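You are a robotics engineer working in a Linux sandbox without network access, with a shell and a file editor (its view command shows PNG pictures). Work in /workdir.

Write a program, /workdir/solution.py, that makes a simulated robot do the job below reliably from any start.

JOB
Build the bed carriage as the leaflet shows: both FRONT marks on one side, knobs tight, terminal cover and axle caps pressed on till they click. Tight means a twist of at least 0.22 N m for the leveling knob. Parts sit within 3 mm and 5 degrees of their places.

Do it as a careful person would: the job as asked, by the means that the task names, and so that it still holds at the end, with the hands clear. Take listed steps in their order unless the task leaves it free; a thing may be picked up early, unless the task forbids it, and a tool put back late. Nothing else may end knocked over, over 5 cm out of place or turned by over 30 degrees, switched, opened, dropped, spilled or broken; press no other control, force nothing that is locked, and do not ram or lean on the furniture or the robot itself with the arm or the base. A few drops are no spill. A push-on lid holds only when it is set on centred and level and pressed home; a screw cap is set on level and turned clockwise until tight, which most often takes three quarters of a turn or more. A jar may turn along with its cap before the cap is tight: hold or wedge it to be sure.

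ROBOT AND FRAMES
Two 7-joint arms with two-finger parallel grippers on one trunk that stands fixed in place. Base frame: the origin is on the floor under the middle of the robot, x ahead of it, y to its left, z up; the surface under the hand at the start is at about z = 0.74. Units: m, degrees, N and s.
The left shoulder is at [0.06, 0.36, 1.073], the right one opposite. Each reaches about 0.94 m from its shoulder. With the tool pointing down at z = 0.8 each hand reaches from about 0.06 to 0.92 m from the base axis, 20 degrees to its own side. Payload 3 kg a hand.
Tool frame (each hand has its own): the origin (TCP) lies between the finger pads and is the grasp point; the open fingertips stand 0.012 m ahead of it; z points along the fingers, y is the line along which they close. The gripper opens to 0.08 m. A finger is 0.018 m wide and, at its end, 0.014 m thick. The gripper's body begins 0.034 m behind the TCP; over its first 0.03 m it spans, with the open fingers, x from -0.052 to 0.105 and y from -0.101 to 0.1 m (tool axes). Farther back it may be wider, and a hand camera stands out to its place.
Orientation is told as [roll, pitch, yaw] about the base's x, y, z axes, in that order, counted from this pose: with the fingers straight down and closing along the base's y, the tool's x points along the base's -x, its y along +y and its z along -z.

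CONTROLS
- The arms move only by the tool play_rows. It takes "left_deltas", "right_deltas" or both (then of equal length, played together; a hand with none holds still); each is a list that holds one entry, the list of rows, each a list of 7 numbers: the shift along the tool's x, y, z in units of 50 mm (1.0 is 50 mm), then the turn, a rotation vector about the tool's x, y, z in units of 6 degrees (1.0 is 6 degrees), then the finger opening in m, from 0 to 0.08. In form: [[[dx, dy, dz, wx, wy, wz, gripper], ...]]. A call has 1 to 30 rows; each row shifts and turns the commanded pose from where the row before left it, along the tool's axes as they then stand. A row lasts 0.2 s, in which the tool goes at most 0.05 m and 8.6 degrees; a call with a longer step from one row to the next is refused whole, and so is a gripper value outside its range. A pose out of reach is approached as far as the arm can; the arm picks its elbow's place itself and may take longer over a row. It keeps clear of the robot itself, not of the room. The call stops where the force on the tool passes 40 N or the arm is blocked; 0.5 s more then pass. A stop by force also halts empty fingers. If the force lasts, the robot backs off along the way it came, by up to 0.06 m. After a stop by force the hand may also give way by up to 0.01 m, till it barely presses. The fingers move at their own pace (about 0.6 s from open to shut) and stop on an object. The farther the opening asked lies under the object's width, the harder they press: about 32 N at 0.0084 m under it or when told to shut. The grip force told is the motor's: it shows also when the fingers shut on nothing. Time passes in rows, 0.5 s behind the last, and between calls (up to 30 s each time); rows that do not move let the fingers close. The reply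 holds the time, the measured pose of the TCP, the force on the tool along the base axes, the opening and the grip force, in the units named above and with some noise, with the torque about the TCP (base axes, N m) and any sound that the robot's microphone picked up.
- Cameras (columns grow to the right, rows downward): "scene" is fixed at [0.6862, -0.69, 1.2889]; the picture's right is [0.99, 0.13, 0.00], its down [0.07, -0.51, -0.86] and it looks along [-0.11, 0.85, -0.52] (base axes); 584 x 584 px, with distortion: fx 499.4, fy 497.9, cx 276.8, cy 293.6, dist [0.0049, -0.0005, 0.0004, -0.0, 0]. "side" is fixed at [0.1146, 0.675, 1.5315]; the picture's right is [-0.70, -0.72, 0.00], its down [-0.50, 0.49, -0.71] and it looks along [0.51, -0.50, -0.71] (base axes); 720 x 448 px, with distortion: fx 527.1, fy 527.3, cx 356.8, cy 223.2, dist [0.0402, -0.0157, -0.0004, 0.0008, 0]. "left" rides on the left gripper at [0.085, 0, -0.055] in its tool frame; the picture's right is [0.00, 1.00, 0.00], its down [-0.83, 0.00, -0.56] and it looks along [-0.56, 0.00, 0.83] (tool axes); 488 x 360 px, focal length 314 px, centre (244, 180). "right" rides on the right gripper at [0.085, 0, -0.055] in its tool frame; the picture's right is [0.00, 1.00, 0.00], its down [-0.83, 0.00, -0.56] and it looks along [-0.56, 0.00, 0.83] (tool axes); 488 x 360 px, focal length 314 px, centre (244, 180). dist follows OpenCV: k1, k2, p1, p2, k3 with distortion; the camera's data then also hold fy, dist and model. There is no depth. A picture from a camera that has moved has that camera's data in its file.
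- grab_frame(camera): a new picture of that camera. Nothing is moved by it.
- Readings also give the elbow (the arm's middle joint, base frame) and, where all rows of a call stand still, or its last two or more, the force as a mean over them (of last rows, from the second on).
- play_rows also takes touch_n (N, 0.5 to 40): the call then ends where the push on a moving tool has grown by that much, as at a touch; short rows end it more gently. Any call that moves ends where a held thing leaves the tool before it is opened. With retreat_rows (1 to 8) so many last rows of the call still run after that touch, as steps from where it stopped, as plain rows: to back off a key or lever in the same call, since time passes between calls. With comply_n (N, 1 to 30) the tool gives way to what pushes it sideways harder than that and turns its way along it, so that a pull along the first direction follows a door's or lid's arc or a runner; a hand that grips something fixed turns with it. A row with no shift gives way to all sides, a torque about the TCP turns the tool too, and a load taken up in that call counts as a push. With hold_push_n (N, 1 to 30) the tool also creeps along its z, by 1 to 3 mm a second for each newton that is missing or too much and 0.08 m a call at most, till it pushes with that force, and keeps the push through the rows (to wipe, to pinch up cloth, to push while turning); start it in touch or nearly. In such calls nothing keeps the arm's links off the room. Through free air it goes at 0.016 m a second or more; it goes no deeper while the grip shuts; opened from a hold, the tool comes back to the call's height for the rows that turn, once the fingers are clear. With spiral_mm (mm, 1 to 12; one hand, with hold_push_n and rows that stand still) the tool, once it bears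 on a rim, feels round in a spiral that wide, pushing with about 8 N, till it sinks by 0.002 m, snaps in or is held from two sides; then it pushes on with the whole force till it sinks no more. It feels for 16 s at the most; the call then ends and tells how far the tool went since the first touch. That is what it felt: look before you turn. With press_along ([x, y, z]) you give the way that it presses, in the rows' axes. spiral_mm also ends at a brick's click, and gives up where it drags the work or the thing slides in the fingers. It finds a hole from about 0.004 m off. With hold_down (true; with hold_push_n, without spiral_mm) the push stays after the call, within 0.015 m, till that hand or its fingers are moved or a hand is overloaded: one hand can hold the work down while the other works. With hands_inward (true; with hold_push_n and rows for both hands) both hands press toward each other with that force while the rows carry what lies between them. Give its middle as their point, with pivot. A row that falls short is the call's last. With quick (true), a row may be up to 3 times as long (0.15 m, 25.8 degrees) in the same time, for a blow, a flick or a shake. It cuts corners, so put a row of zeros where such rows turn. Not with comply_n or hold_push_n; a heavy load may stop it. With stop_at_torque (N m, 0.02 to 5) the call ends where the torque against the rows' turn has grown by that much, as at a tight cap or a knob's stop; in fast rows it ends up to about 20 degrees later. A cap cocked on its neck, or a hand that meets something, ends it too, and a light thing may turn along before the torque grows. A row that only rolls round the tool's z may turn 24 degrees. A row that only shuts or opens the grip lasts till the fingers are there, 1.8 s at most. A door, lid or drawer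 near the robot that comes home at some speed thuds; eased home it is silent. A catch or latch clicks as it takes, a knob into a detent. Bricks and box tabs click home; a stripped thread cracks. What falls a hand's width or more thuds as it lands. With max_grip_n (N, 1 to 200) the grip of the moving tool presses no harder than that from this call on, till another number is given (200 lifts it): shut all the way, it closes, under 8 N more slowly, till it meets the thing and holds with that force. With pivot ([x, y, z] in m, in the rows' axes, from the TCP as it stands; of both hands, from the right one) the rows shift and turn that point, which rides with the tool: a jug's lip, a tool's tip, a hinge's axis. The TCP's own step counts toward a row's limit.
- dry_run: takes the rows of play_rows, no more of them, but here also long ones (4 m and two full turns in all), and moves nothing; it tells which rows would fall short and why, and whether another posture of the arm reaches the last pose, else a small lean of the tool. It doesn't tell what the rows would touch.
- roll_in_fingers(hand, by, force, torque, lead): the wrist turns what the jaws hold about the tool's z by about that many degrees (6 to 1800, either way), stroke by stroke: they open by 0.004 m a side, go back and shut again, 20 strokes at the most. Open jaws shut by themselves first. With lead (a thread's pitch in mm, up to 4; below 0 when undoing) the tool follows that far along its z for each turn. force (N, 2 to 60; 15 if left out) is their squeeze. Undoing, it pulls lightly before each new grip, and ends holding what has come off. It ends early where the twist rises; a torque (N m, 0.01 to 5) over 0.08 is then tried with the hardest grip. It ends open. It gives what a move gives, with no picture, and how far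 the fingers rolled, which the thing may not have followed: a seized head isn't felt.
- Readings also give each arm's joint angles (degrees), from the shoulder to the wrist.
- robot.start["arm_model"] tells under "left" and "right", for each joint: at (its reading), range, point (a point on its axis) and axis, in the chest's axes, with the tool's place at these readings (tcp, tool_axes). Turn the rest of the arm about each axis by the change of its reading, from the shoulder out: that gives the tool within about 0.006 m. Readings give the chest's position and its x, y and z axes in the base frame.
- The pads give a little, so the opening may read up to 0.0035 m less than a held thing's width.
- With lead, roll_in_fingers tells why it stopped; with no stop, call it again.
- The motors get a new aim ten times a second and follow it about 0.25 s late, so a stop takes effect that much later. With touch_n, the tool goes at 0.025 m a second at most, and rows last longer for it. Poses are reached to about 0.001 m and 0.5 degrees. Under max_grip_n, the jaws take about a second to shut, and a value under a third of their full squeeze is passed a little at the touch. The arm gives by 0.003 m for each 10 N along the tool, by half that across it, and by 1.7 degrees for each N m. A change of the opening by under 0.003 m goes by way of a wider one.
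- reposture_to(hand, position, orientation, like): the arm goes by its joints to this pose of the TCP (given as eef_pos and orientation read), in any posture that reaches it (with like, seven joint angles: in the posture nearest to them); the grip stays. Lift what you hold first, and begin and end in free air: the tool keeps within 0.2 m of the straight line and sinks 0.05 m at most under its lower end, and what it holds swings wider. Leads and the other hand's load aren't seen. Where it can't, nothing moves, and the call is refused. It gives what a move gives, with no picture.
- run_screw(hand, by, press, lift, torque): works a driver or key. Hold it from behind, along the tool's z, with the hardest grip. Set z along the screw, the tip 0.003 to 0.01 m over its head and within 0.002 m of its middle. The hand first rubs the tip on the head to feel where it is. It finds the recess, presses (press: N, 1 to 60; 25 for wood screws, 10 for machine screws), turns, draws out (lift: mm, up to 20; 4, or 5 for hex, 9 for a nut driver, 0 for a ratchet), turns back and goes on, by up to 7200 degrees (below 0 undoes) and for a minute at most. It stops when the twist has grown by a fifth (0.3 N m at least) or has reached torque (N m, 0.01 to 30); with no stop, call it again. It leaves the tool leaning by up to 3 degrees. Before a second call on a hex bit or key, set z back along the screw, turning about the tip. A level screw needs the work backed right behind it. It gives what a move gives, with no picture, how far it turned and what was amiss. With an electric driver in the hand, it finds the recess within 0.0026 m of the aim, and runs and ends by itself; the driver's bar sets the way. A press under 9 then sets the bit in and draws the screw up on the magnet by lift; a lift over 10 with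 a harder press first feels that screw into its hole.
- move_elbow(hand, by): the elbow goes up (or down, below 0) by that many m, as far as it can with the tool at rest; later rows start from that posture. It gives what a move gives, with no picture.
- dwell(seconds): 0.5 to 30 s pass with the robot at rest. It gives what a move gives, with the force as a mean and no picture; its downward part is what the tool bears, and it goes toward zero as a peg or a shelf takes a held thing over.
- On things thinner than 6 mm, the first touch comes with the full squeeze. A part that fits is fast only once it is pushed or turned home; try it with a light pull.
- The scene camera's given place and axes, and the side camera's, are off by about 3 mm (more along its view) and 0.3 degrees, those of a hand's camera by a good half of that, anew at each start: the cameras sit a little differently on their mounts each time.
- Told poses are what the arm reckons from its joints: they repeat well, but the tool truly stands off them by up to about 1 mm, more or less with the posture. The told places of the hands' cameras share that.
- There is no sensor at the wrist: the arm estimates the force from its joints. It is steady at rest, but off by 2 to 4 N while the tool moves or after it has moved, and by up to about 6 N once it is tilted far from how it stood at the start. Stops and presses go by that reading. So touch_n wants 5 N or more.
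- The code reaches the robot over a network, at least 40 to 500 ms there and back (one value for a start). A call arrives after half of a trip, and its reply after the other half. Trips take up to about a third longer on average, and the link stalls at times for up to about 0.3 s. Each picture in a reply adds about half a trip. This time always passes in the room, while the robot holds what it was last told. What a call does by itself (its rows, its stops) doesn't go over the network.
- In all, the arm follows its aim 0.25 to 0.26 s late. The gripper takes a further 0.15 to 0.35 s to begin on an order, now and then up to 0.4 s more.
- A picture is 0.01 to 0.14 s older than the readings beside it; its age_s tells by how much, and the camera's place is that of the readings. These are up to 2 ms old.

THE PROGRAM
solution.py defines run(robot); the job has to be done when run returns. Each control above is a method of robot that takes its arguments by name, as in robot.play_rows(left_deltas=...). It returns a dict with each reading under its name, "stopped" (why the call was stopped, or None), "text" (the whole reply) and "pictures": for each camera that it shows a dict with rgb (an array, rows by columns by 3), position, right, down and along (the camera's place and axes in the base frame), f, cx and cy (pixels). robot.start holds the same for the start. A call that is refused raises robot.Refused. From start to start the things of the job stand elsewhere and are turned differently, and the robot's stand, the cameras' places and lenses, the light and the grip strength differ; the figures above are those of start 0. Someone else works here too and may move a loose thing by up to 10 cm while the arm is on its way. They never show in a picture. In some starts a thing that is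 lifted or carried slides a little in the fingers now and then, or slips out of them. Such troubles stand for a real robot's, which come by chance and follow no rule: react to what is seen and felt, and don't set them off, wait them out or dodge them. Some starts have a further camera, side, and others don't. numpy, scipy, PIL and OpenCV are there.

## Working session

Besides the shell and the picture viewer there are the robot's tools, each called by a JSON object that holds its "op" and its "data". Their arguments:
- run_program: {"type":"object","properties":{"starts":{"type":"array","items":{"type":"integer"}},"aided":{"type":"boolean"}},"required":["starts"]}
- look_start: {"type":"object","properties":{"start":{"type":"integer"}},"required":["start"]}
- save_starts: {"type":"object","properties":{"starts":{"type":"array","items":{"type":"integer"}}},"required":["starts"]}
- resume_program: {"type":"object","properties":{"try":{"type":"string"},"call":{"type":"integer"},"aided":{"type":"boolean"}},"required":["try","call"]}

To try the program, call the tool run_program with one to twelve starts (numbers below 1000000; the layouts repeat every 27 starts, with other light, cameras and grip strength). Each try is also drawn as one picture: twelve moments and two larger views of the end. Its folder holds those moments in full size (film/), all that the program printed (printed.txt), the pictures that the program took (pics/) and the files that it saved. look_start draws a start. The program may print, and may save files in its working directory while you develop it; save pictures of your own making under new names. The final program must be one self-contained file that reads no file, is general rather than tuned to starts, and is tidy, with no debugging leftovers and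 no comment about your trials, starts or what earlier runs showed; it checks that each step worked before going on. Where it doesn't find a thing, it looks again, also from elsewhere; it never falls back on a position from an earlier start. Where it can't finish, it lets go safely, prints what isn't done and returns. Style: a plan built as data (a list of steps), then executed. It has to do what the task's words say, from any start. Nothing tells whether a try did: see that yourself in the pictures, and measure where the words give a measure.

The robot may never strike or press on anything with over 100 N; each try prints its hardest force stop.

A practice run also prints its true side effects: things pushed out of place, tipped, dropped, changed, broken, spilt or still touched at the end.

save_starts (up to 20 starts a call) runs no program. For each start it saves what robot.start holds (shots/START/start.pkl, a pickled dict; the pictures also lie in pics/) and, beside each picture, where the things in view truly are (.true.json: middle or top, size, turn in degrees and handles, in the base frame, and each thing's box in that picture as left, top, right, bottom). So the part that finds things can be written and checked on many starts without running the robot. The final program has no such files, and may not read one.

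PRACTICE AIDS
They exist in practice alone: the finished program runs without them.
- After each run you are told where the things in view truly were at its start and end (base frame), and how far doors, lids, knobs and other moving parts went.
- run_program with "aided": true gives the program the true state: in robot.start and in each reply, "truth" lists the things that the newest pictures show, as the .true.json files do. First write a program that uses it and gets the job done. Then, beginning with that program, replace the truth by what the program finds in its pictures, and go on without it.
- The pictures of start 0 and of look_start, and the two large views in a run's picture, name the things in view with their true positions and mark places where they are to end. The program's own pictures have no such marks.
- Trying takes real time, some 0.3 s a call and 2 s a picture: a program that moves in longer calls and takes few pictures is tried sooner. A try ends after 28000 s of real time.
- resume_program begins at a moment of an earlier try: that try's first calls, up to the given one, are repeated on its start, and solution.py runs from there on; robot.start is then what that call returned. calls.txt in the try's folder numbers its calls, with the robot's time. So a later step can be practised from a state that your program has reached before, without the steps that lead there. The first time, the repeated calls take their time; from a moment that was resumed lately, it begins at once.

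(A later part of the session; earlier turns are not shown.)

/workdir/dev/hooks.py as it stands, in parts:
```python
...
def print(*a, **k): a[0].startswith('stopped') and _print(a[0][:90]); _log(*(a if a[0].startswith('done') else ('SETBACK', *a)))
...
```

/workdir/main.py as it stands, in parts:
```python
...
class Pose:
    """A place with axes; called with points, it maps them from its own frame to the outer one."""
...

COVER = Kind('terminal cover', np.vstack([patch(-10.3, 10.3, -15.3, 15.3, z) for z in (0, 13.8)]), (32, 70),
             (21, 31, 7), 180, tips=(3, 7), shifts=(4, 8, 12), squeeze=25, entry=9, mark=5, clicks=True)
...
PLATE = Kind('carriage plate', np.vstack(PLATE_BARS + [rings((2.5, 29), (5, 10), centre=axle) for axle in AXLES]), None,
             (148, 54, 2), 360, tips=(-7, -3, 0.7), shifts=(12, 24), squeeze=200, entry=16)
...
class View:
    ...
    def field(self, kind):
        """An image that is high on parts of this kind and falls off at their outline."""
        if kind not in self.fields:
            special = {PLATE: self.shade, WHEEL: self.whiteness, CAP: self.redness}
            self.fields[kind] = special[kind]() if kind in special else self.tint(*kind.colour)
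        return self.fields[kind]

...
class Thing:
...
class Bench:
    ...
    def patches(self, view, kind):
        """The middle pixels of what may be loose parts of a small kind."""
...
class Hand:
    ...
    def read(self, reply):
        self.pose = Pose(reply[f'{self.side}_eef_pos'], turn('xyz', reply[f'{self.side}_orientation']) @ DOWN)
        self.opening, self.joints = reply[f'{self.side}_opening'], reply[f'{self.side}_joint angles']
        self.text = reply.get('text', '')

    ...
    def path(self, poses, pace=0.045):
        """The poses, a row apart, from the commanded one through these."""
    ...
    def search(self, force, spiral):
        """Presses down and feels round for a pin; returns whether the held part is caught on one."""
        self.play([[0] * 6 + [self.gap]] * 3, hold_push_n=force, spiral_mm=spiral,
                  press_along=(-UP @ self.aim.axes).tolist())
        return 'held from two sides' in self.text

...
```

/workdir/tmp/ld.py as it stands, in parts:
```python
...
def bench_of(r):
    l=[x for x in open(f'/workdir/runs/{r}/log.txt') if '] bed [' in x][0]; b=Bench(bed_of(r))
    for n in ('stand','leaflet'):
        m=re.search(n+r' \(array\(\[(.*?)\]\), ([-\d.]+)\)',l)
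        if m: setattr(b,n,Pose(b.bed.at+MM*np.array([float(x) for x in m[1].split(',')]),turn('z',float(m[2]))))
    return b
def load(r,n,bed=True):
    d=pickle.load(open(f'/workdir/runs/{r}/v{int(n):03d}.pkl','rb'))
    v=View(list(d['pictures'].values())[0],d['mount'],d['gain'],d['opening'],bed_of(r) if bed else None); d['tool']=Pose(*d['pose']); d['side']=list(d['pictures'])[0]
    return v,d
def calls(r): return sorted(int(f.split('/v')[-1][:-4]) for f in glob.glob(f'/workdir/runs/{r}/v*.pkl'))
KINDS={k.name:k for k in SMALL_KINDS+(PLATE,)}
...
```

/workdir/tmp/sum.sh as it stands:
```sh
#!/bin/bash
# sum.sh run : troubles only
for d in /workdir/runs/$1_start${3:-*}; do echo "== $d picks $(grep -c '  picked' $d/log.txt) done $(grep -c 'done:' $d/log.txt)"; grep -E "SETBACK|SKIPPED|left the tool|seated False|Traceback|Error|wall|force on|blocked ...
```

```bash
cd /workdir/tmp; grep -h AUDIT ../runs/021_start*/log.txt | cut -c1-220; grep -v "OFF AIM\|UNWOUND" ../runs/021_start137/log.txt | head -60 | sed -E 's/terminal //g; s/ +/ /g' | cut -c1-210
```

```text
[1670 c750]   AUDIT (62, 68, 28) 26.0 [(-0.28, -175.0), (0.01, -175.0), (0.02, -175.0), (0.05, -175.0), (-0.01, -176.0), (0.11, -176.0), (0.01, -176.0), (0.16, -176.0)]
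[1699 c772]   AUDIT (62, -68, 28) 24.4 [(-0.15, 71.0), (-0.04, 71.0), (-0.05, 71.0), (0.21, 70.0), (0.2, 70.0), (0.36, 70.0), (0.35, 70.0), (0.18, 69.0)]
[1717 c792]   AUDIT (-62, -68, 28) 23.6 [(0.29, -37.0), (0.36, -37.0), (0.14, -38.0), (0.24, -38.0), (0.41, -38.0), (0.11, -38.0), (0.18, -39.0), (0.2, -39.0)]
[1736 c812]   AUDIT (-62, 68, 28) 23.1 [(0.05, -147.0), (0.08, -147.0), (0.03, -147.0), (0.06, -147.0), (0.12, -148.0), (0.27, -148.0), (0.3, -148.0), (0.3, -148.0)]
[1032 c524]   AUDIT (62, 68, 28) 28.5 [(0.29, -123.0), (0.44, -123.0), (0.39, -123.0), (0.37, -123.0), (0.32, -123.0), (0.41, -123.0), (0.43, -123.0), (0.49, -124.0)]
[1054 c546]   AUDIT (62, -68, 28) 30.8 [(-0.15, 178.0), (0.07, 178.0), (0.04, 178.0), (0.04, 178.0), (0.17, 178.0), (0.23, 178.0), (0.38, 178.0), (0.29, 177.0)]
[1068 c566]   AUDIT (-62, -68, 28) 30.9 [(0.13, -134.0), (0.39, -134.0), (0.29, -135.0), (0.22, -135.0), (0.17, -135.0), (0.2, -135.0), (0.25, -135.0), (0.37, -135.0)]
[1081 c586]   AUDIT (-62, 68, 28) 31.2 [(0.23, -133.0), (0.1, -133.0), (0.27, -133.0), (0.35, -134.0), (0.47, -134.0), (0.31, -134.0), (0.29, -135.0), (0.22, -135.0)]
[1097 c504]   AUDIT (62, 68, 28) 30.7 [(-0.13, -64.0), (0.17, -64.0), (0.21, -64.0), (0.24, -64.0), (0.15, -64.0), (0.27, -64.0), (0.37, -65.0), (0.25, -65.0)]
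[1117 c525]   AUDIT (62, -68, 28) 31.3 [(0.08, -138.0), (0.18, -138.0), (0.39, -139.0), (0.48, -139.0), (0.31, -139.0), (0.48, -140.0), (0.36, -140.0), (0.3, -140.0)]
[1136 c545]   AUDIT (-62, -68, 28) 31.0 [(0.19, 42.0), (0.32, 42.0), (0.21, 42.0), (0.38, 42.0), (0.21, 41.0), (0.27, 41.0), (0.32, 41.0), (0.26, 41.0)]
[1149 c565]   AUDIT (-62, 68, 28) 30.9 [(0.24, -113.0), (0.51, -113.0), (0.26, -113.0), (0.31, -114.0), (0.21, -114.0), (0.41, -114.0), (0.2, -114.0), (0.18, -114.0)]
[15 c14] stock plate (674,372) | cover (521,100!) | spacer (552,217!) (583,173!) (511,37!) (826,124!) | knob (512,-96!) (503,-177!) (648,-199!) (659,-261!) | wheel (536,-18!) (558,-204!) (785,-175!) | cap (742,
[15 c14] bed [660.5 10.2 753. ] -0.09 stand (array([ 10., 254., -13.]), 0.0) leaflet (array([226.3, -87.2, -13. ]), 4.29) mounts [array([1.2, 0.5, 3.6]), array([ 1.5, -0. , -0.1])]
[15 c14] done: survey the table
[26 c18] r 8 {'touch_n': 8} [520.2 99. 754.9] [0.0, 0.3, -18.4] F [0.7, -0.3, 0.1] o 0.0401 
[28 c19] picked cover right lean -0>-0 yaw -18>-0 cost 2.8 held [0.3 0. 8. ] [520.3 99.9 740. ] err [ 0.3 0.9 -0.1] tilt 0 yaw -108.0 foot 0.74 o 0.0307 False
[30 c20] r 12 {} [666.6 35.1 834.2] [-0.1, 0.2, -5.8] F [0.5, -2.3, -0.5] o 0.0161 ['heard: thud, thud', 'row 9: the held thing left the tool; SYNC']
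[30 c20] SETBACK mount the cover at (69, 0): the cover left the fingers
[36 c25] TRUTH new cover [0.561, -0.573, 0.01] tilt 90
[47 c36] stock plate (674,372) | cover | spacer (553,216) (583,173) (511,37) (826,124) | knob (512,-96) (503,-177) (648,-199) (659,-261) | wheel (539,-22) (558,-204) (785,-175) | cap (741,-167) (689,-328) (819,
[63 c49] stock plate (674,372) | cover | spacer (553,216) (583,173) (511,37) (826,124) | knob (512,-96) (503,-177) (648,-199) (659,-261) | wheel (539,-22) (558,-204) (785,-175) | cap (741,-167) (689,-328) (819,
[76 c54] l 11 {'touch_n': 8} [674.5 372.9 759.1] [0.7, -6.6, -156.9] F [1.4, -0.3, 1.1] o 0.066 
[78 c55] picked carriage plate left lean -7>-0 yaw -157>0 cost 3.0 held [-0. -0. 6.9] [673.7 372.4 750.4] err [-0.9 1.3 0.8] tilt 7 yaw 113.0 foot 0.74 o 0.0538 False
[88 c57] l 17 {'touch_n': 6} [671. 284.5 767.8] [0.0, -0.1, 0.2] F [0.9, -1.3, -1.3] o 0.0538 ['row 17: TOUCH']
[91 c59] SET DOWN carriage plate [671.1 284.5 760.9] tilt 0
[108 c75] stock plate (671,284) | cover | spacer (553,216) (583,173) (511,37) (826,124) | knob (512,-96) (503,-177) (647,-199) (660,-261) | wheel (539,-22) (557,-204) (784,-175) | cap (741,-168) (689,-328) (818
[125 c88] stock plate (672,284) | cover | spacer (553,216) (583,173) (511,37) (826,124) | knob (512,-96) (503,-177) (647,-199) (660,-261) | wheel (539,-22) (557,-204) (784,-175) | cap (741,-168) (689,-328) (818
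[125 c88] SETBACK mount the cover at (69, 0): no cover was found that can be taken
[142 c102] stock plate (671,284) | cover | spacer (553,216) (583,173) (511,37) (826,124) | knob (512,-96) (503,-177) (647,-199) (660,-261) | wheel (539,-22) (557,-204) (784,-175) | cap (741,-168) (689,-328) (81
[160 c115] stock plate (671,284) | cover | spacer (553,216) (583,173) (511,37) (826,124) | knob (512,-96) (503,-177) (647,-199) (660,-261) | wheel (539,-22) (557,-204) (784,-175) | cap (741,-168) (689,-328) (81
[169 c119] l 11 {'touch_n': 8} [671.7 285.5 771.4] [0.5, -0.3, 0.3] F [2.4, -0.9, 0.7] o 0.0658 
[171 c120] picked carriage plate left lean 0>-0 yaw 0>-0 cost 1.3 held [ 0.9 0. 10.8] [670.7 284.3 758.6] err [-0.4 1.3 1.1] tilt 0 yaw -90.0 foot 0.758 o 0.0535 False
[178 c122] l 17 {'touch_n': 6} [675.5 429.2 753.5] [0.4, -0.3, 0.2] F [0.3, -0.7, -0.8] o 0.0535 
[180 c124] SET DOWN carriage plate [674.6 429.3 742.7] tilt 0
[182 c126] TRUTH new carriage plate [0.675, 0.429, 0.754] tilt 0
[194 c137] stock plate (675,430) | cover | spacer (553,216) (583,173) (511,37) (826,124) | knob (512,-96) (503,-177) (647,-199) (660,-261) | wheel (539,-22) (557,-204) (784,-175) | cap (741,-168) (689,-328) (81
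[214 c153] stock plate (676,430) | cover | spacer (553,216) (583,173) (511,37) (826,124) | knob (512,-96) (503,-177) (647,-199) (660,-261) | wheel (539,-22) (557,-204) (784,-175) | cap (741,-168) (689,-328) (81
[214 c153] SETBACK mount the cover at (69, 0): no cover was found that can be taken
[231 c167] stock plate (675,430) | cover | spacer (553,216) (583,173) (511,37) (826,124) | knob (512,-96) (503,-177) (647,-199) (660,-261) | wheel (539,-22) (557,-204) (784,-175) | cap (741,-168) (689,-328) (81
[249 c180] stock plate (675,430) | cover | spacer (553,216) (583,173) (511,37) (826,124) | knob (512,-96) (503,-177) (647,-199) (660,-261) | wheel (539,-22) (557,-204) (784,-175) | cap (741,-168) (689,-328) (81
[257 c184] l 11 {'touch_n': 8} [675.5 430.6 752.7] [0.2, 0.1, -0.2] F [0.7, 0.2, 1.5] o 0.0655 
[259 c185] picked carriage plate left lean -0>-0 yaw -0>0 cost 1.3 held [ 0.2 0. 10.5] [675. 429.8 740. ] err [0. 0.8 0.5] tilt 0 yaw -90.0 foot 0.74 o 0.0535 False
[266 c187] l 17 {'touch_n': 6} [671.4 285. 770.7] [0.2, -0.1, -0.1] F [0.6, 0.9, 1.8] o 0.0535 
[268 c189] SET DOWN carriage plate [671.3 285. 760.2] tilt 0
[282 c202] stock plate (670,285) | cover | spacer (553,216) (583,173) (511,37) (826,124) | knob (512,-96) (503,-177) (647,-199) (660,-261) | wheel (539,-22) (557,-204) (784,-175) | cap (741,-168) (689,-328) (81
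[297 c215] stock plate (671,285) | cover | spacer (553,216) (583,173) (511,37) (826,124) | knob (512,-96) (503,-177) (647,-199) (660,-261) | wheel (539,-22) (557,-204) (784,-175) | cap (741,-168) (689,-328) (81
[297 c215] SETBACK mount the cover at (69, 0): no cover was found that can be taken
[312 c229] stock plate (671,285) | cover | spacer (553,216) (583,173) (511,37) (826,124) | knob (512,-96) (503,-177) (647,-199) (660,-261) | wheel (539,-22) (557,-204) (784,-175) | cap (741,-168) (689,-328) (81
[328 c242] stock plate (671,285) | cover | spacer (553,216) (583,173) (511,37) (826,124) | knob (512,-96) (503,-177) (647,-199) (660,-261) | wheel (539,-22) (557,-204) (784,-175) | cap (741,-168) (689,-328) (81
[336 c246] l 10 {'touch_n': 8} [670.5 286.1 770.7] [0.2, 0.0, -0.4] F [1.4, -0.4, 0.5] o 0.0655 
[338 c247] picked carriage plate left lean 0>-0 yaw -0>-0 cost 1.3 held [ 0.7 0. 10.3] [669.8 285.7 758.5] err [-0.2 1.7 1. ] tilt 0 yaw -90.0 foot 0.758 o 0.0535 False
[344 c249] l 17 {'touch_n': 6} [675.6 429.6 752.7] [0.2, 0.0, -0.1] F [1.4, -0.8, -0.6] o 0.0535 
[347 c251] SET DOWN carriage plate [674.9 429.6 742.4] tilt 0
[362 c264] stock plate (676,430) | cover | spacer (553,216) (583,173) (511,37) (826,124) | knob (512,-96) (503,-177) (647,-199) (660,-261) | wheel (539,-22) (557,-204) (784,-175) | cap (741,-168) (689,-328) (81
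[379 c277] stock plate (676,430) | cover | spacer (553,216) (583,173) (511,37) (826,124) | knob (512,-96) (503,-177) (647,-199) (660,-261) | wheel (539,-22) (557,-204) (784,-175) | cap (741,-168) (689,-328) (81
[379 c277] SETBACK mount the cover at (69, 0): no cover was found that can be taken
[397 c291] stock plate (676,430) | cover | spacer (553,216) (583,173) (511,37) (826,124) | knob (512,-96) (503,-177) (647,-199) (660,-261) | wheel (539,-22) (557,-204) (784,-175) | cap (741,-168) (689,-328) (81
[418 c306] stock plate (676,430) | cover | spacer (552,216) (583,173) (511,37) (826,124) | knob (512,-96) (503,-177) (647,-199) (660,-261) | wheel (539,-22) (557,-204) (784,-175) | cap (741,-168) (689,-328) (81
[426 c310] l 11 {'touch_n': 8} [675.4 431. 752.9] [0.2, 0.0, -0.4] F [0.5, -0.6, -0.2] o 0.0655 
[428 c311] picked carriage plate left lean -0>-0 yaw -0>0 cost 1.3 held [-0.3 0. 10.7] [675.5 429.8 740. ] err [-0.5 0.8 0.5] tilt 0 yaw -90.0 foot 0.74 o 0.0535 False
[435 c313] l 17 {'touch_n': 6} [670.7 286. 770.8] [0.2, -0.1, -0.3] F [1.2, -0.9, 0.0] o 0.0535 
[438 c315] SET DOWN carriage plate [671. 286. 760.1] tilt 0
[451 c328] stock plate (671,286) | cover | spacer (552,216) (583,173) (511,37) (826,124) | knob (512,-96) (503,-177) (647,-199) (659,-261) | wheel (539,-22) (557,-204) (784,-175) | cap (741,-168) (688,-328) (81
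[467 c341] stock plate (671,286) | cover | spacer (552,216) (583,173) (511,37) (826,124) | knob (512,-96) (503,-177) (647,-199) (659,-261) | wheel (539,-22) (557,-204) (784,-175) | cap (741,-168) (688,-328) (81
[467 c341] SETBACK mount the cover at (69, 0): no cover was found that can be taken
[467 c341] SETBACK stopped, because it could not mount the cover at (69, 0); not done: mount the cover at (69, 0); mount the silicone spacer at (62, 68); mount the silicone spacer at (62, -68); mount the silico
[472 c343] wall 634
```

```bash
cd /workdir/tmp; cat > s1.py <<'EOF'
import glob,re,numpy as np,os,sys
num=lambda s:[float(x) for x in re.findall(r'-?\d+\.?\d*',s)]
for d in sorted(glob.glob('/workdir/runs/0[12]*_start*')):
    if not os.path.exists(d+'/log.txt') or (len(sys.argv)>1 and sys.argv[1] not in d): continue
    L=open(d+'/log.txt').read().split('\n')
    for i,l in enumerate(L):
        if 'left the tool' in l:
            j=max(k for k in range(i) if '  picked' in L[k]); p=L[j]
            m=re.search(r'picked (\w+ \w+) .*?lean (\S+) yaw (-?\d+)>.*?held \[(.*?)\] \[(.*?)\].* o ([\d.]+)',p)
            if not m: print(d[-12:],'?',p[:100]); continue
            at=np.array(num(m[5])); yaw=np.radians(float(m[3]))
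            h=re.search(r'(\d+) \{.*?\} \[(.*?)\].* o ([\d.]+) .*row (\d+)',l)
            new=[x for x in L[i:i+40] if 'TRUTH new '+m[1] in x]
            s=''
            if new:
                c=np.array(num(re.search(r'\[0.*?\]',new[0][8:])[0]))*1e3; dd=(c-at)[:2]
                s=f"along x {dd@[np.cos(yaw),np.sin(yaw)]:.0f} along y {dd@[-np.sin(yaw),np.cos(yaw)]:.0f} z {c[2]:.0f} {new[0].split('] ')[-1]}"
            hd=(np.array(num(h[2]))-at)
            print(d[-12:],m[1].split()[1],'lean',m[2],'row',h[4],'/',h[1],'ncalls',int(re.search(r'c(\d+)',l)[1])-int(re.search(r'c(\d+)',p)[1]),f"hand x {hd[:2]@[np.cos(yaw),np.sin(yaw)]:.0f} y {hd[:2]@[-np.sin(yaw),np.cos(yaw)]:.0f} z {hd[2]:.0f}",'o',m[6],'>',h[3],'|',s)
EOF
python3 s1.py
```

```text
s/012_start5 ? [322 c213]   picked axle cap right lean 0 shift 0 tip 2 yaw 15>15 cost 1.8 [ 712.4 -198.2  740. ] er
s/012_start6 ? [295 c187]   picked guide wheel right lean 0 shift 0 tip 2 yaw -0>30 cost 1.2 [ 583.4 -445.7  740. ]
s/012_start7 ? [220 c123]   picked leveling knob left lean 0 shift 0 tip 3 yaw -45>-45 cost 0.4 [ 485.4 -224.7  740
s/012_start9 ? [86 c53]   picked silicone spacer left lean -15 shift 0 tip 6 yaw -15>-30 cost 3.7 [797.1 101.  740.
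s/013_start1 knob lean -30>55 row 7 / 27 ncalls 1 hand x 3 y -3 z 96 o 0.0353 > 0.0 | along x -32 along y -32 z 747 tilt 180
s/013_start5 cap lean -30>50 row 10 / 17 ncalls 1 hand x -4 y -3 z 87 o 0.0131 > 0.0 | along x 17 along y -16 z 747 tilt 0
s/013_start5 knob lean -30>55 row 7 / 17 ncalls 1 hand x 10 y -14 z 96 o 0.035 > 0.015 | along x -255 along y 126 z 7 tilt 180
s/013_start7 cap lean 50>-25 row 16 / 16 ncalls 1 hand x 5 y -0 z 26 o 0.013 > 0.0 | along x 32 along y 14 z 747 tilt 90Traceback (most recent call last):
  File "/workdir/tmp/s1.py", line 16, in <module>
    c=np.array(num(re.search(r'\[0.*?\]',new[0][8:])[0]))*1e3; dd=(c-at)[:2]
                   ~~~~~~~~~~~~~~~~~~~~~~~~~~~~~~~~~^^^
TypeError: 'NoneType' object is not subscriptable
```

```bash
cd /workdir/tmp; sed -i "s/re.search(r'\\\\\[0.\*?\\\\\]',new\[0\]\[8:\])/re.search(r'\\\\[[^c]*?\\\\]',new[0][8:])/; s/0\[12\]\*_start/0[12][4-901]_start/" s1.py; python3 s1.py | grep -v "^s/01[01]"
```

```text
/014_start12 wheel lean -20>-20 row 8 / 8 ncalls 1 hand x 130 y 145 z 90 o 0.0238 > 0.0 | 
/014_start14 knob lean -0>-0 row 7 / 9 ncalls 1 hand x 45 y 128 z 95 o 0.0355 > 0.0211 | along x 4 along y -7 z 747 tilt 0
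/014_start14 knob lean -0>-0 row 1 / 1 ncalls 13 hand x 191 y -7 z 27 o 0.0355 > 0.0352 | along x 45 along y -54 z 758 tilt 90
/014_start14 knob lean -0>-0 row 7 / 10 ncalls 1 hand x 74 y 107 z 95 o 0.0358 > 0.0195 | along x -16 along y -49 z 747 tilt 180
/014_start14 knob lean -25>55 row 3 / 17 ncalls 2 hand x -2 y 51 z 46 o 0.0355 > 0.0269 | along x 45 along y 51 z 747 tilt 0
/014_start14 wheel lean -0>-0 row 1 / 1 ncalls 13 hand x 362 y -110 z 14 o 0.023 > 0.0234 | along x 235 along y -146 z 752 tilt 90
/014_start14 wheel lean -0>-0 row 5 / 5 ncalls 1 hand x 29 y 20 z 73 o 0.0237 > 0.0166 | along x -171 along y 3 z 745 tilt 180
/014_start14 wheel lean -0>-0 row 9 / 9 ncalls 1 hand x 132 y 134 z 94 o 0.0234 > 0.0045 | along x 95 along y -61 z 745 tilt 0
/014_start16 wheel lean -10>-10 row 9 / 9 ncalls 1 hand x 49 y 238 z 85 o 0.0229 > 0.0141 | 
/018_start36 cover lean -10>-10 row 8 / 16 ncalls 1 hand x -55 y -40 z 95 o 0.0307 > 0.0132 | along x 22 along y 87 z 747 tilt 180
/018_start42 knob lean -10>-10 row 7 / 13 ncalls 1 hand x 36 y 84 z 94 o 0.0354 > 0.022 | along x -4 along y 37 z 747 tilt 180
/018_start42 knob lean -20>-20 row 9 / 9 ncalls 1 hand x 31 y 142 z 94 o 0.0352 > 0.0238 | along x 6 along y 37 z 747 tilt 0
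/018_start44 spacer lean -0>-0 row 1 / 1 ncalls 13 hand x -185 y -194 z 22 o 0.0157 > 0.0157 | along x -150 along y -325 z 749 tilt 0
/018_start46 spacer lean -0>-0 row 1 / 1 ncalls 13 hand x 20 y -52 z 22 o 0.0158 > 0.0153 | 
/018_start49 spacer lean -0>-0 row 1 / 1 ncalls 13 hand x -75 y 3 z 20 o 0.0156 > 0.0156 | 
/019_start54 wheel lean -0>-0 row 8 / 15 ncalls 1 hand x -12 y 138 z 95 o 0.0238 > 0.0086 | along x -5 along y 39 z 745 tilt 180
/019_start55 spacer lean -0>-0 row 15 / 15 ncalls 1 hand x 135 y -316 z 82 o 0.0157 > 0.0 | along x 101 along y -235 z 749 tilt 0
/019_start58 knob lean -0>-0 row 1 / 1 ncalls 51 hand x -80 y -4 z 14 o 0.0354 > 0.0356 | 
/019_start59 spacer lean -0>-0 row 1 / 1 ncalls 13 hand x -174 y 241 z 21 o 0.0158 > 0.0155 | 
/019_start61 knob lean -0>-0 row 8 / 13 ncalls 1 hand x -43 y 121 z 94 o 0.0355 > 0.0299 | along x -13 along y -76 z 756 tilt 144
/019_start72 cover lean -0>-0 row 11 / 14 ncalls 1 hand x 135 y -130 z 96 o 0.0308 > 0.027 | along x 73 along y 44 z 747 tilt 0
/019_start72 wheel lean -0>-0 row 7 / 12 ncalls 1 hand x -39 y 100 z 96 o 0.0234 > 0.0076 | along x 28 along y -83 z 745 tilt 180
/019_start74 wheel lean -0>-0 row 7 / 13 ncalls 1 hand x -13 y 102 z 95 o 0.0232 > 0.0086 | along x -3 along y -66 z 745 tilt 180
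021_start136 knob lean -0>-0 row 6 / 6 ncalls 1 hand x 89 y 15 z 79 o 0.0355 > 0.0189 | along x -5 along y -45 z 747 tilt 180
021_start136 wheel lean -0>-0 row 13 / 16 ncalls 1 hand x -23 y 275 z 95 o 0.0231 > 0.0024 | along x -12 along y 151 z 745 tilt 0
021_start137 cover lean -0>-0 row 9 / 12 ncalls 1 hand x 159 y -16 z 94 o 0.0307 > 0.0161 | along x 247 along y -627 z 10 tilt 90
021_start143 cover lean -0>-0 row 1 / 1 ncalls 12 hand x -194 y 42 z 23 o 0.0307 > 0.0154 | 
021_start147 wheel lean -20>-20 row 8 / 12 ncalls 1 hand x 18 y 124 z 95 o 0.0232 > 0.016 | along x -12 along y 3 z 745 tilt 0
021_start148 plate lean -9>-0 row 11 / 17 ncalls 1 hand x 54 y -163 z 102 o 0.0536 > 0.0 | along x 11 along y -75 z 768 tilt 10
021_start148 plate lean -10>-0 row 8 / 14 ncalls 1 hand x 43 y -97 z 100 o 0.0534 > 0.0 | along x -1 along y 4 z 768 tilt 10
```

```bash
cd /workdir/tmp; for s in 135 145; do ./sum.sh 021 135 $s | grep -v "JOINTS\|left the tool" | sed -E 's/SETBACK mount the [a-z]+ at \([-0-9, ]+\):/SB/; s/^\[([0-9]+) c/[\1c/; s/\.[0-9]( |\])/\1/g'; done
```

```text
== /workdir/runs/021_start135 picks 30 done 24
[36c22] SB LET FALL cover at [762 239 808]
[73c44] I cover [764 238 756] tilt 55 err [-0 -1 -0] tilt 55 foot 0.74
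[96c53] SET DOWN cover [536 302 751] tilt 14
[109c59] I cover [537 301 747. ] tilt 0 err [-0 -0 -0] tilt 0 foot 0.74
[174c91] SB LET FALL spacer at [624 575 807]
[207c113] I spacer [652 571 747] tilt 90 err [ 0 -1 -0] tilt 90 foot 0.737
[223c119] I spacer nothing err [ -1 -71 -13. ] tilt 0 foot 0.753
[240c126] I spacer nothing err [ 9 -59 -13. ] tilt 0 foot 0.753
[255c133] SB LET FALL spacer at [656 555. 824]
[293c155] I spacer [657 555. 773] tilt 10 err [ 0 -1. 0] tilt 6 foot 0.763
[315c162] I spacer nothing err [ 5 -67 -13. ] tilt 0 foot 0.753
[342c172] SET DOWN spacer [536 302 749] tilt 0
[354c178] I spacer [536 302 749. ] tilt 0 err [-0 -0 0. ] tilt 0 foot 0.74
[419c211] I spacer nothing err [ -1 63 -13. ] tilt 0 foot 0.753
[436c217] I spacer nothing err [ 8 -60 -13. ] tilt 0 foot 0.753
[459c226] SET DOWN plate [672 361 760] tilt 1
[482c235] SET DOWN spacer [536 302 749. ] tilt 170
[494c241] I spacer [536 305 749. ] tilt 0 err [ 0 -0 0. ] tilt 180 foot 0.74
[564c277] I spacer [646. 539. 749.] tilt 0 err [-0. -1. 0.] tilt 0 foot 0.74
[628c309] SB LET FALL knob at [564 -81 786]
[668c333] I knob nothing err [ 1 0 -5. ] tilt 30 foot 0.734
[671c335] NOT PICKED knob left lean -0>-0 yaw -45>-15 cost 0 held None [539 -84. 740. ] err [-1 0. 0. ] tilt 0 foot 0.74 o 0.056
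[685c341] I knob [568 -81. 752] tilt 151 err [0 0 2] tilt 30 foot 0.734
[779c389] SET DOWN knob [ 581 -116 755] tilt 91
[792c395] I knob [ 559 -130 749] tilt 0 err [ 0 -0 0. ] tilt 0 foot 0.74
[805c402] SB LET FALL knob at [585 -73 788]
[836c424] I knob nothing err [75 -0 0. ] tilt 180 foot 0.74
[872c446] I knob [544 -61 744] tilt 180 err [-0 -0 0. ] tilt 180 foot 0.74
[904c458] SET DOWN knob [581 -87. 758] tilt 100
[925c467] I knob [585 -83 757] tilt 90 err [-1. -0 -0] tilt 90 foot 0.733
[955c479] SET DOWN knob [580 -86 755] tilt 30
[973c486] I knob [587 -87 749] tilt 0 err [-1 -0 0. ] tilt 0 foot 0.74
[1062c532] SB LET FALL wheel at [698 -46. 792]
[1102c556] I wheel nothing err [-79 10 -41. ] tilt 0 foot 0.781
[1118c562] I wheel nothing err [-25 33 -7. ] tilt 90 foot 0.737
[1138c570] I wheel nothing err [ 5 5 -7. ] tilt 90 foot 0.737
[1151c576] I wheel nothing err [ 4 -14 -7. ] tilt 90 foot 0.737
[1194c601] I wheel nothing err [ 6 0 -7. ] tilt 90 foot 0.737
[1209c607] I wheel nothing err [-79. -5 -41. ] tilt 0 foot 0.781
[1227c614] I wheel [700 -47 752. ] tilt 90 err [-0 -1 0. ] tilt 90 foot 0.737
[1254c623] SET DOWN wheel [580 -87 748] tilt 170
[1273c630] I wheel [578 -87 745. ] tilt 0 err [-1 -0 0. ] tilt 180 foot 0.74
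[1321c652] I cap [704 -69. 746. ] tilt 0 err [ 0 -0. -0] tilt 0 foot 0.74
[1343c661] I cap [643 -35 746. ] tilt 0 err [-0 -0 -0] tilt 0 foot 0.74
[1450c716] wall 1806
== /workdir/runs/021_start145 picks 21 done 24
[58c35] SB LET FALL spacer at [690 213. 801]
[93c57] I spacer [689. 218 747] tilt 90 err [ 1. 1 -0] tilt 90 foot 0.737
[154c85] NOT PICKED spacer left lean -0>-0 yaw -15>-30 cost 1 held None [692 202 740. ] err [-0 1 0. ] tilt 0 foot 0.74 o 0.
[167c91] I spacer [688 218 747] tilt 90 err [ 0 1 -0] tilt 90 foot 0.737
[215c113] SET DOWN spacer [592 254 752] tilt 25
[228c119] I spacer [594 251. 749. ] tilt 0 err [0 1. 0. ] tilt 0 foot 0.74
[288c144] SET DOWN cap [560 28 746. ] tilt 0
[328c164] SB the fingers did not shut on the knob
[361c185] I knob [ 645 -144 749] tilt 0 err [ 1 -0 0. ] tilt 0 foot 0.74
[478c247] SB LET FALL wheel at [ 746 -265. 811]
[512c269] I wheel [ 737. -263 748] tilt 25 err [-0. -0 -0] tilt 26 foot 0.737
[516c271] NOT PICKED wheel right lean -10>-10 yaw 15>30 cost 2 held None [ 714 -304 740. ] err [ 8 -7 0. ] tilt 0 foot 0.74 
[531c277] I wheel nothing err [ 8 -7 0. ] tilt 0 foot 0.74
[585c309] I wheel nothing err [ 1 -0 0. ] tilt 0 foot 0.74
[602c316] I wheel nothing err [ 1 -0 0. ] tilt 0 foot 0.74
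[622c323] I wheel nothing err [-78 -29 -41. ] tilt 0 foot 0.781
[646c333] I wheel nothing err [-77 8 -41. ] tilt 0 foot 0.781
[669c343] I wheel nothing err [-96 -18 -41. ] tilt 0 foot 0.781
[690c352] I wheel nothing err [-107. -21 -41. ] tilt 0 foot 0.781
[723c373] I wheel nothing err [ 1. -1 0. ] tilt 0 foot 0.74
[740c380] I wheel [ 737 -265 745. ] tilt 0 err [ 0 -1 0. ] tilt 0 foot 0.74
[758c387] I wheel nothing err [-51 -10 -41. ] tilt 0 foot 0.781
[780c396] I wheel nothing err [-42 11 -41. ] tilt 0 foot 0.781
[804c405] I wheel nothing err [-83 -11 -41. ] tilt 0 foot 0.781
[826c415] I wheel nothing err [-89 -29 -41. ] tilt 0 foot 0.781
[849c425] I wheel nothing err [-29 58 -41. ] tilt 0 foot 0.781
[869c434] I wheel nothing err [-107 -4 -41. ] tilt 0 foot 0.781
[881c440] I wheel nothing err [ -36 -104. -41. ] tilt 0 foot 0.781
[896c447] I wheel nothing err [-115 -32 -41. ] tilt 0 foot 0.781
[915c454] I wheel nothing err [-115 -119 -41. ] tilt 0 foot 0.781
[936c463] I wheel nothing err [-201 175 0. ] tilt 0 foot 0.74
[958c472] I wheel nothing err [-200 122 0. ] tilt 0 foot 0.74
[974c478] I wheel nothing err [-201. 85 0. ] tilt 0 foot 0.74
[1023c510] I wheel nothing err [ 2 -1 0. ] tilt 0 foot 0.74
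[1043c517] I wheel nothing err [-50 10 -41. ] tilt 0 foot 0.781
[1062c526] I wheel nothing err [-49 35 -41. ] tilt 0 foot 0.781
[1082c534] I wheel nothing err [-68 21 -41. ] tilt 0 foot 0.781
[1104c543] I wheel nothing err [-78 21 -41. ] tilt 0 foot 0.781
[1118c549] I wheel nothing err [-78 3 -41. ] tilt 0 foot 0.781
[1149c570] I wheel nothing err [ 1. -1 0. ] tilt 0 foot 0.74
[1168c577] I wheel nothing err [-54 27 -41. ] tilt 0 foot 0.781
[1191c587] I wheel nothing err [-61 9 -41. ] tilt 0 foot 0.781
[1203c593] I wheel nothing err [-15. -65. -41.] tilt 0 foot 0.781
[1225c602] I wheel nothing err [-87 7 -41. ] tilt 0 foot 0.781
[1239c608] I wheel nothing err [-86 -64 -41. ] tilt 0 foot 0.781
[1258c617] I wheel nothing err [-203. -161 -41. ] tilt 0 foot 0.781
[1270c623] I wheel nothing err [-200 122. 0. ] tilt 0 foot 0.74
[1285c629] I wheel nothing err [-200 97 0. ] tilt 0 foot 0.74
[1301c635] I wheel nothing err [-197 85 0. ] tilt 0 foot 0.74
[1322c644] I wheel nothing err [-197 64 0. ] tilt 0 foot 0.74
[1355c666] I wheel [ 706 -297 745. ] tilt 0 err [ 0 -0 0. ] tilt 0 foot 0.74
[1401c689] SB LET FALL cap at [ 673 -130 789]
[1433c710] I cap [ 694 -183 746. ] tilt 0 err [ 1 0 -0] tilt 0 foot 0.74
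[1521c755] wall 1818
```

```bash
cd /workdir/tmp; cat > sf.py <<'EOF'
from ld import *
kind=[k for n,k in KINDS.items() if sys.argv[1] in n][0]; cols=int(sys.argv[2]); sc=float(sys.argv[3]); ims=[]
for f in sys.argv[4:]:
    r,n=f.split(':'); v,d=load(r,n); b=bench_of(r); b.mounted={(0,0,18):Thing(PLATE,b.bed*Pose([0,0,.018]))}
    im=np.uint8(np.clip(v.rgb,0,255))[...,::-1].copy(); F=cv2.cvtColor(np.uint8(np.clip(v.field(kind),0,1)*255),8)
    for p in b.patches(v,kind): cv2.circle(F,tuple(np.int32(p)),4,(0,0,255),-1)
    cv2.putText(im,f,(4,14),0,.5,(0,255,255),1); ims.append(cv2.resize(np.vstack([im,F]),None,fx=sc,fy=sc))
while len(ims)%cols: ims.append(ims[0]*0)
cv2.imwrite('a.png',np.vstack([np.hstack(ims[i:i+cols]) for i in range(0,len(ims),cols)]))
EOF
python3 -c "
from ld import *
print([c for c in calls('021_start145') if 268<c<318],[c for c in calls('021_start135') if 556<c<615])"; python3 sf.py wheel 4 0.9 021_start145:271 021_start145:305 021_start145:307 021_start145:309
```

```text
[269, 271, 273, 275, 277, 279, 285, 289, 291, 293, 295, 298, 300, 302, 305, 307, 309, 312, 314, 316] [558, 560, 562, 566, 568, 570, 572, 574, 576, 578, 580, 582, 587, 589, 591, 597, 599, 601, 603, 605, 607, 610, 612, 614]
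```

View /workdir/tmp/a.png

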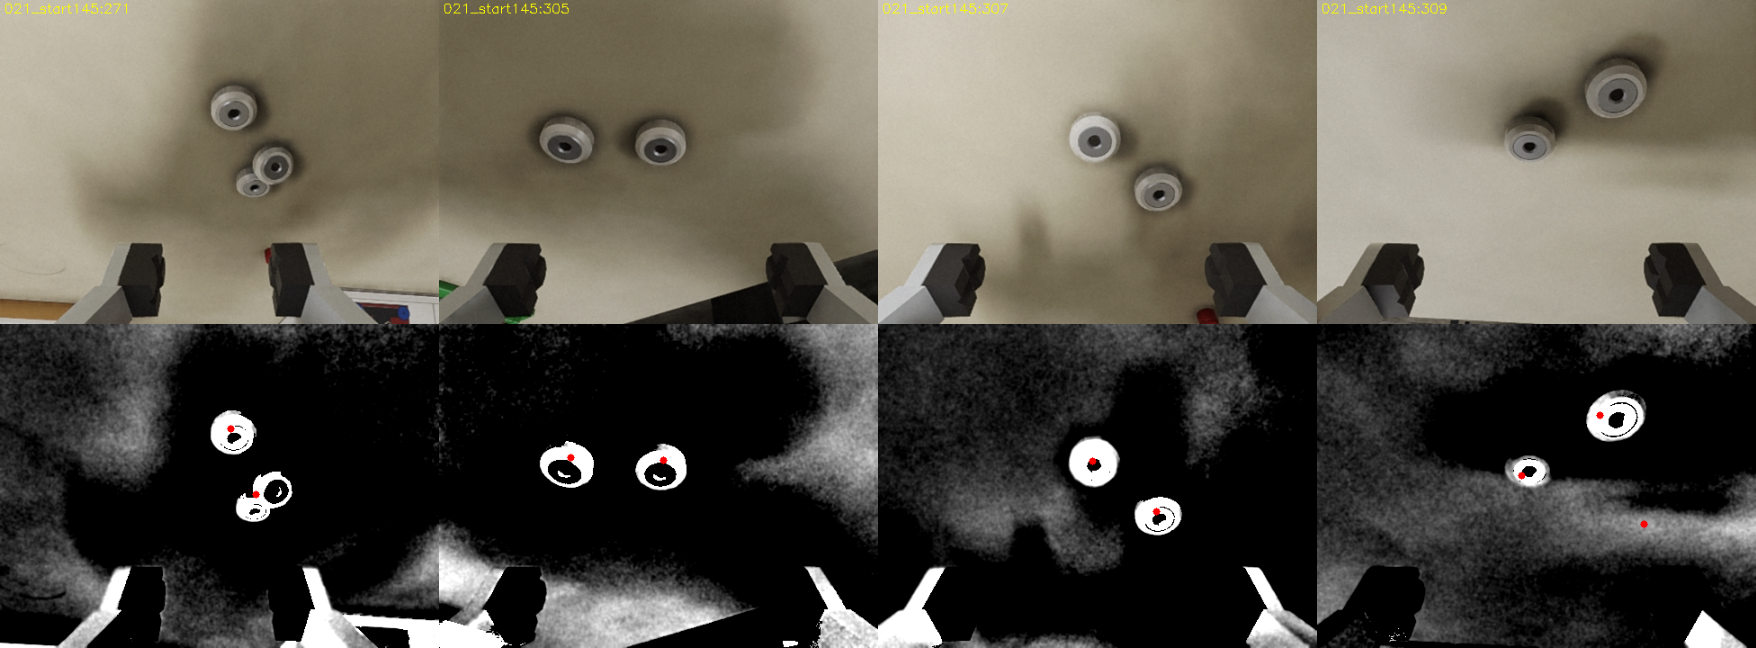

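```bash
cd /workdir && ls && wc -l src/*.py && cat build.sh && ls dev tmp | head -80
```

```text
__pycache__
build.sh
dev
main.py
pics
runs
shots
solution.py
solution_020_clean.py
src
src_v1
src_v2
src_v3
src_v4
start0
tmp
  191 src/a_base.py
  408 src/b_vision.py
  176 src/c_world.py
  402 src/d_hand.py
  361 src/e_job.py
 1538 total
#!/bin/bash
# build.sh [dev [extra.py]]
cd /workdir; cat src/a_base.py src/b_vision.py src/c_world.py src/d_hand.py src/e_job.py > main.py
cp main.py solution.py
if [ "$1" = dev ]; then cat dev/hooks.py $2 >> solution.py; fi
python3 -m py_compile solution.py && wc -l main.py
dev:
base0.py
base1.py
drops.py
drops2.py
drops3.py
fast.py
hooks.py
mk_tip.py
mont.py
posture.py
tip.py
util.py

tmp:
a.png
b.png
c1.py
c2.py
c3.py
c4.py
c5.py
core.py
e1.py
e2.py
ed.py
f1.py
f2.py
f3.py
fk.py
fk2.py
fk3.py
grip.py
grip2.py
k1.py
kin.py
l0.png
l1.png
l2.png
l_010_1.png
l_010_12.png
l_010_16.png
l_010_20.png
l_010_3.png
l_010_7.png
l_011_start0.png
l_011_start1.png
l_011_start2.png
ld.py
m1.png
m_left0.png
m_left1.png
m_left2.png
m_right0.png
m_right1.png
m_right2.png
m_scene0.png
m_scene1.png
m_scene2.png
m_side0.png
m_side1.png
m_side2.png
o.png
o1.py
o1.txt
o2.py
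o2.txt
p2.py
p3.py
p4.py
plan1.py
plates.pkl
pnp.py
q1.py
q2.py
q3.py
q4.py
q5.py
q6.py
r1.py
```

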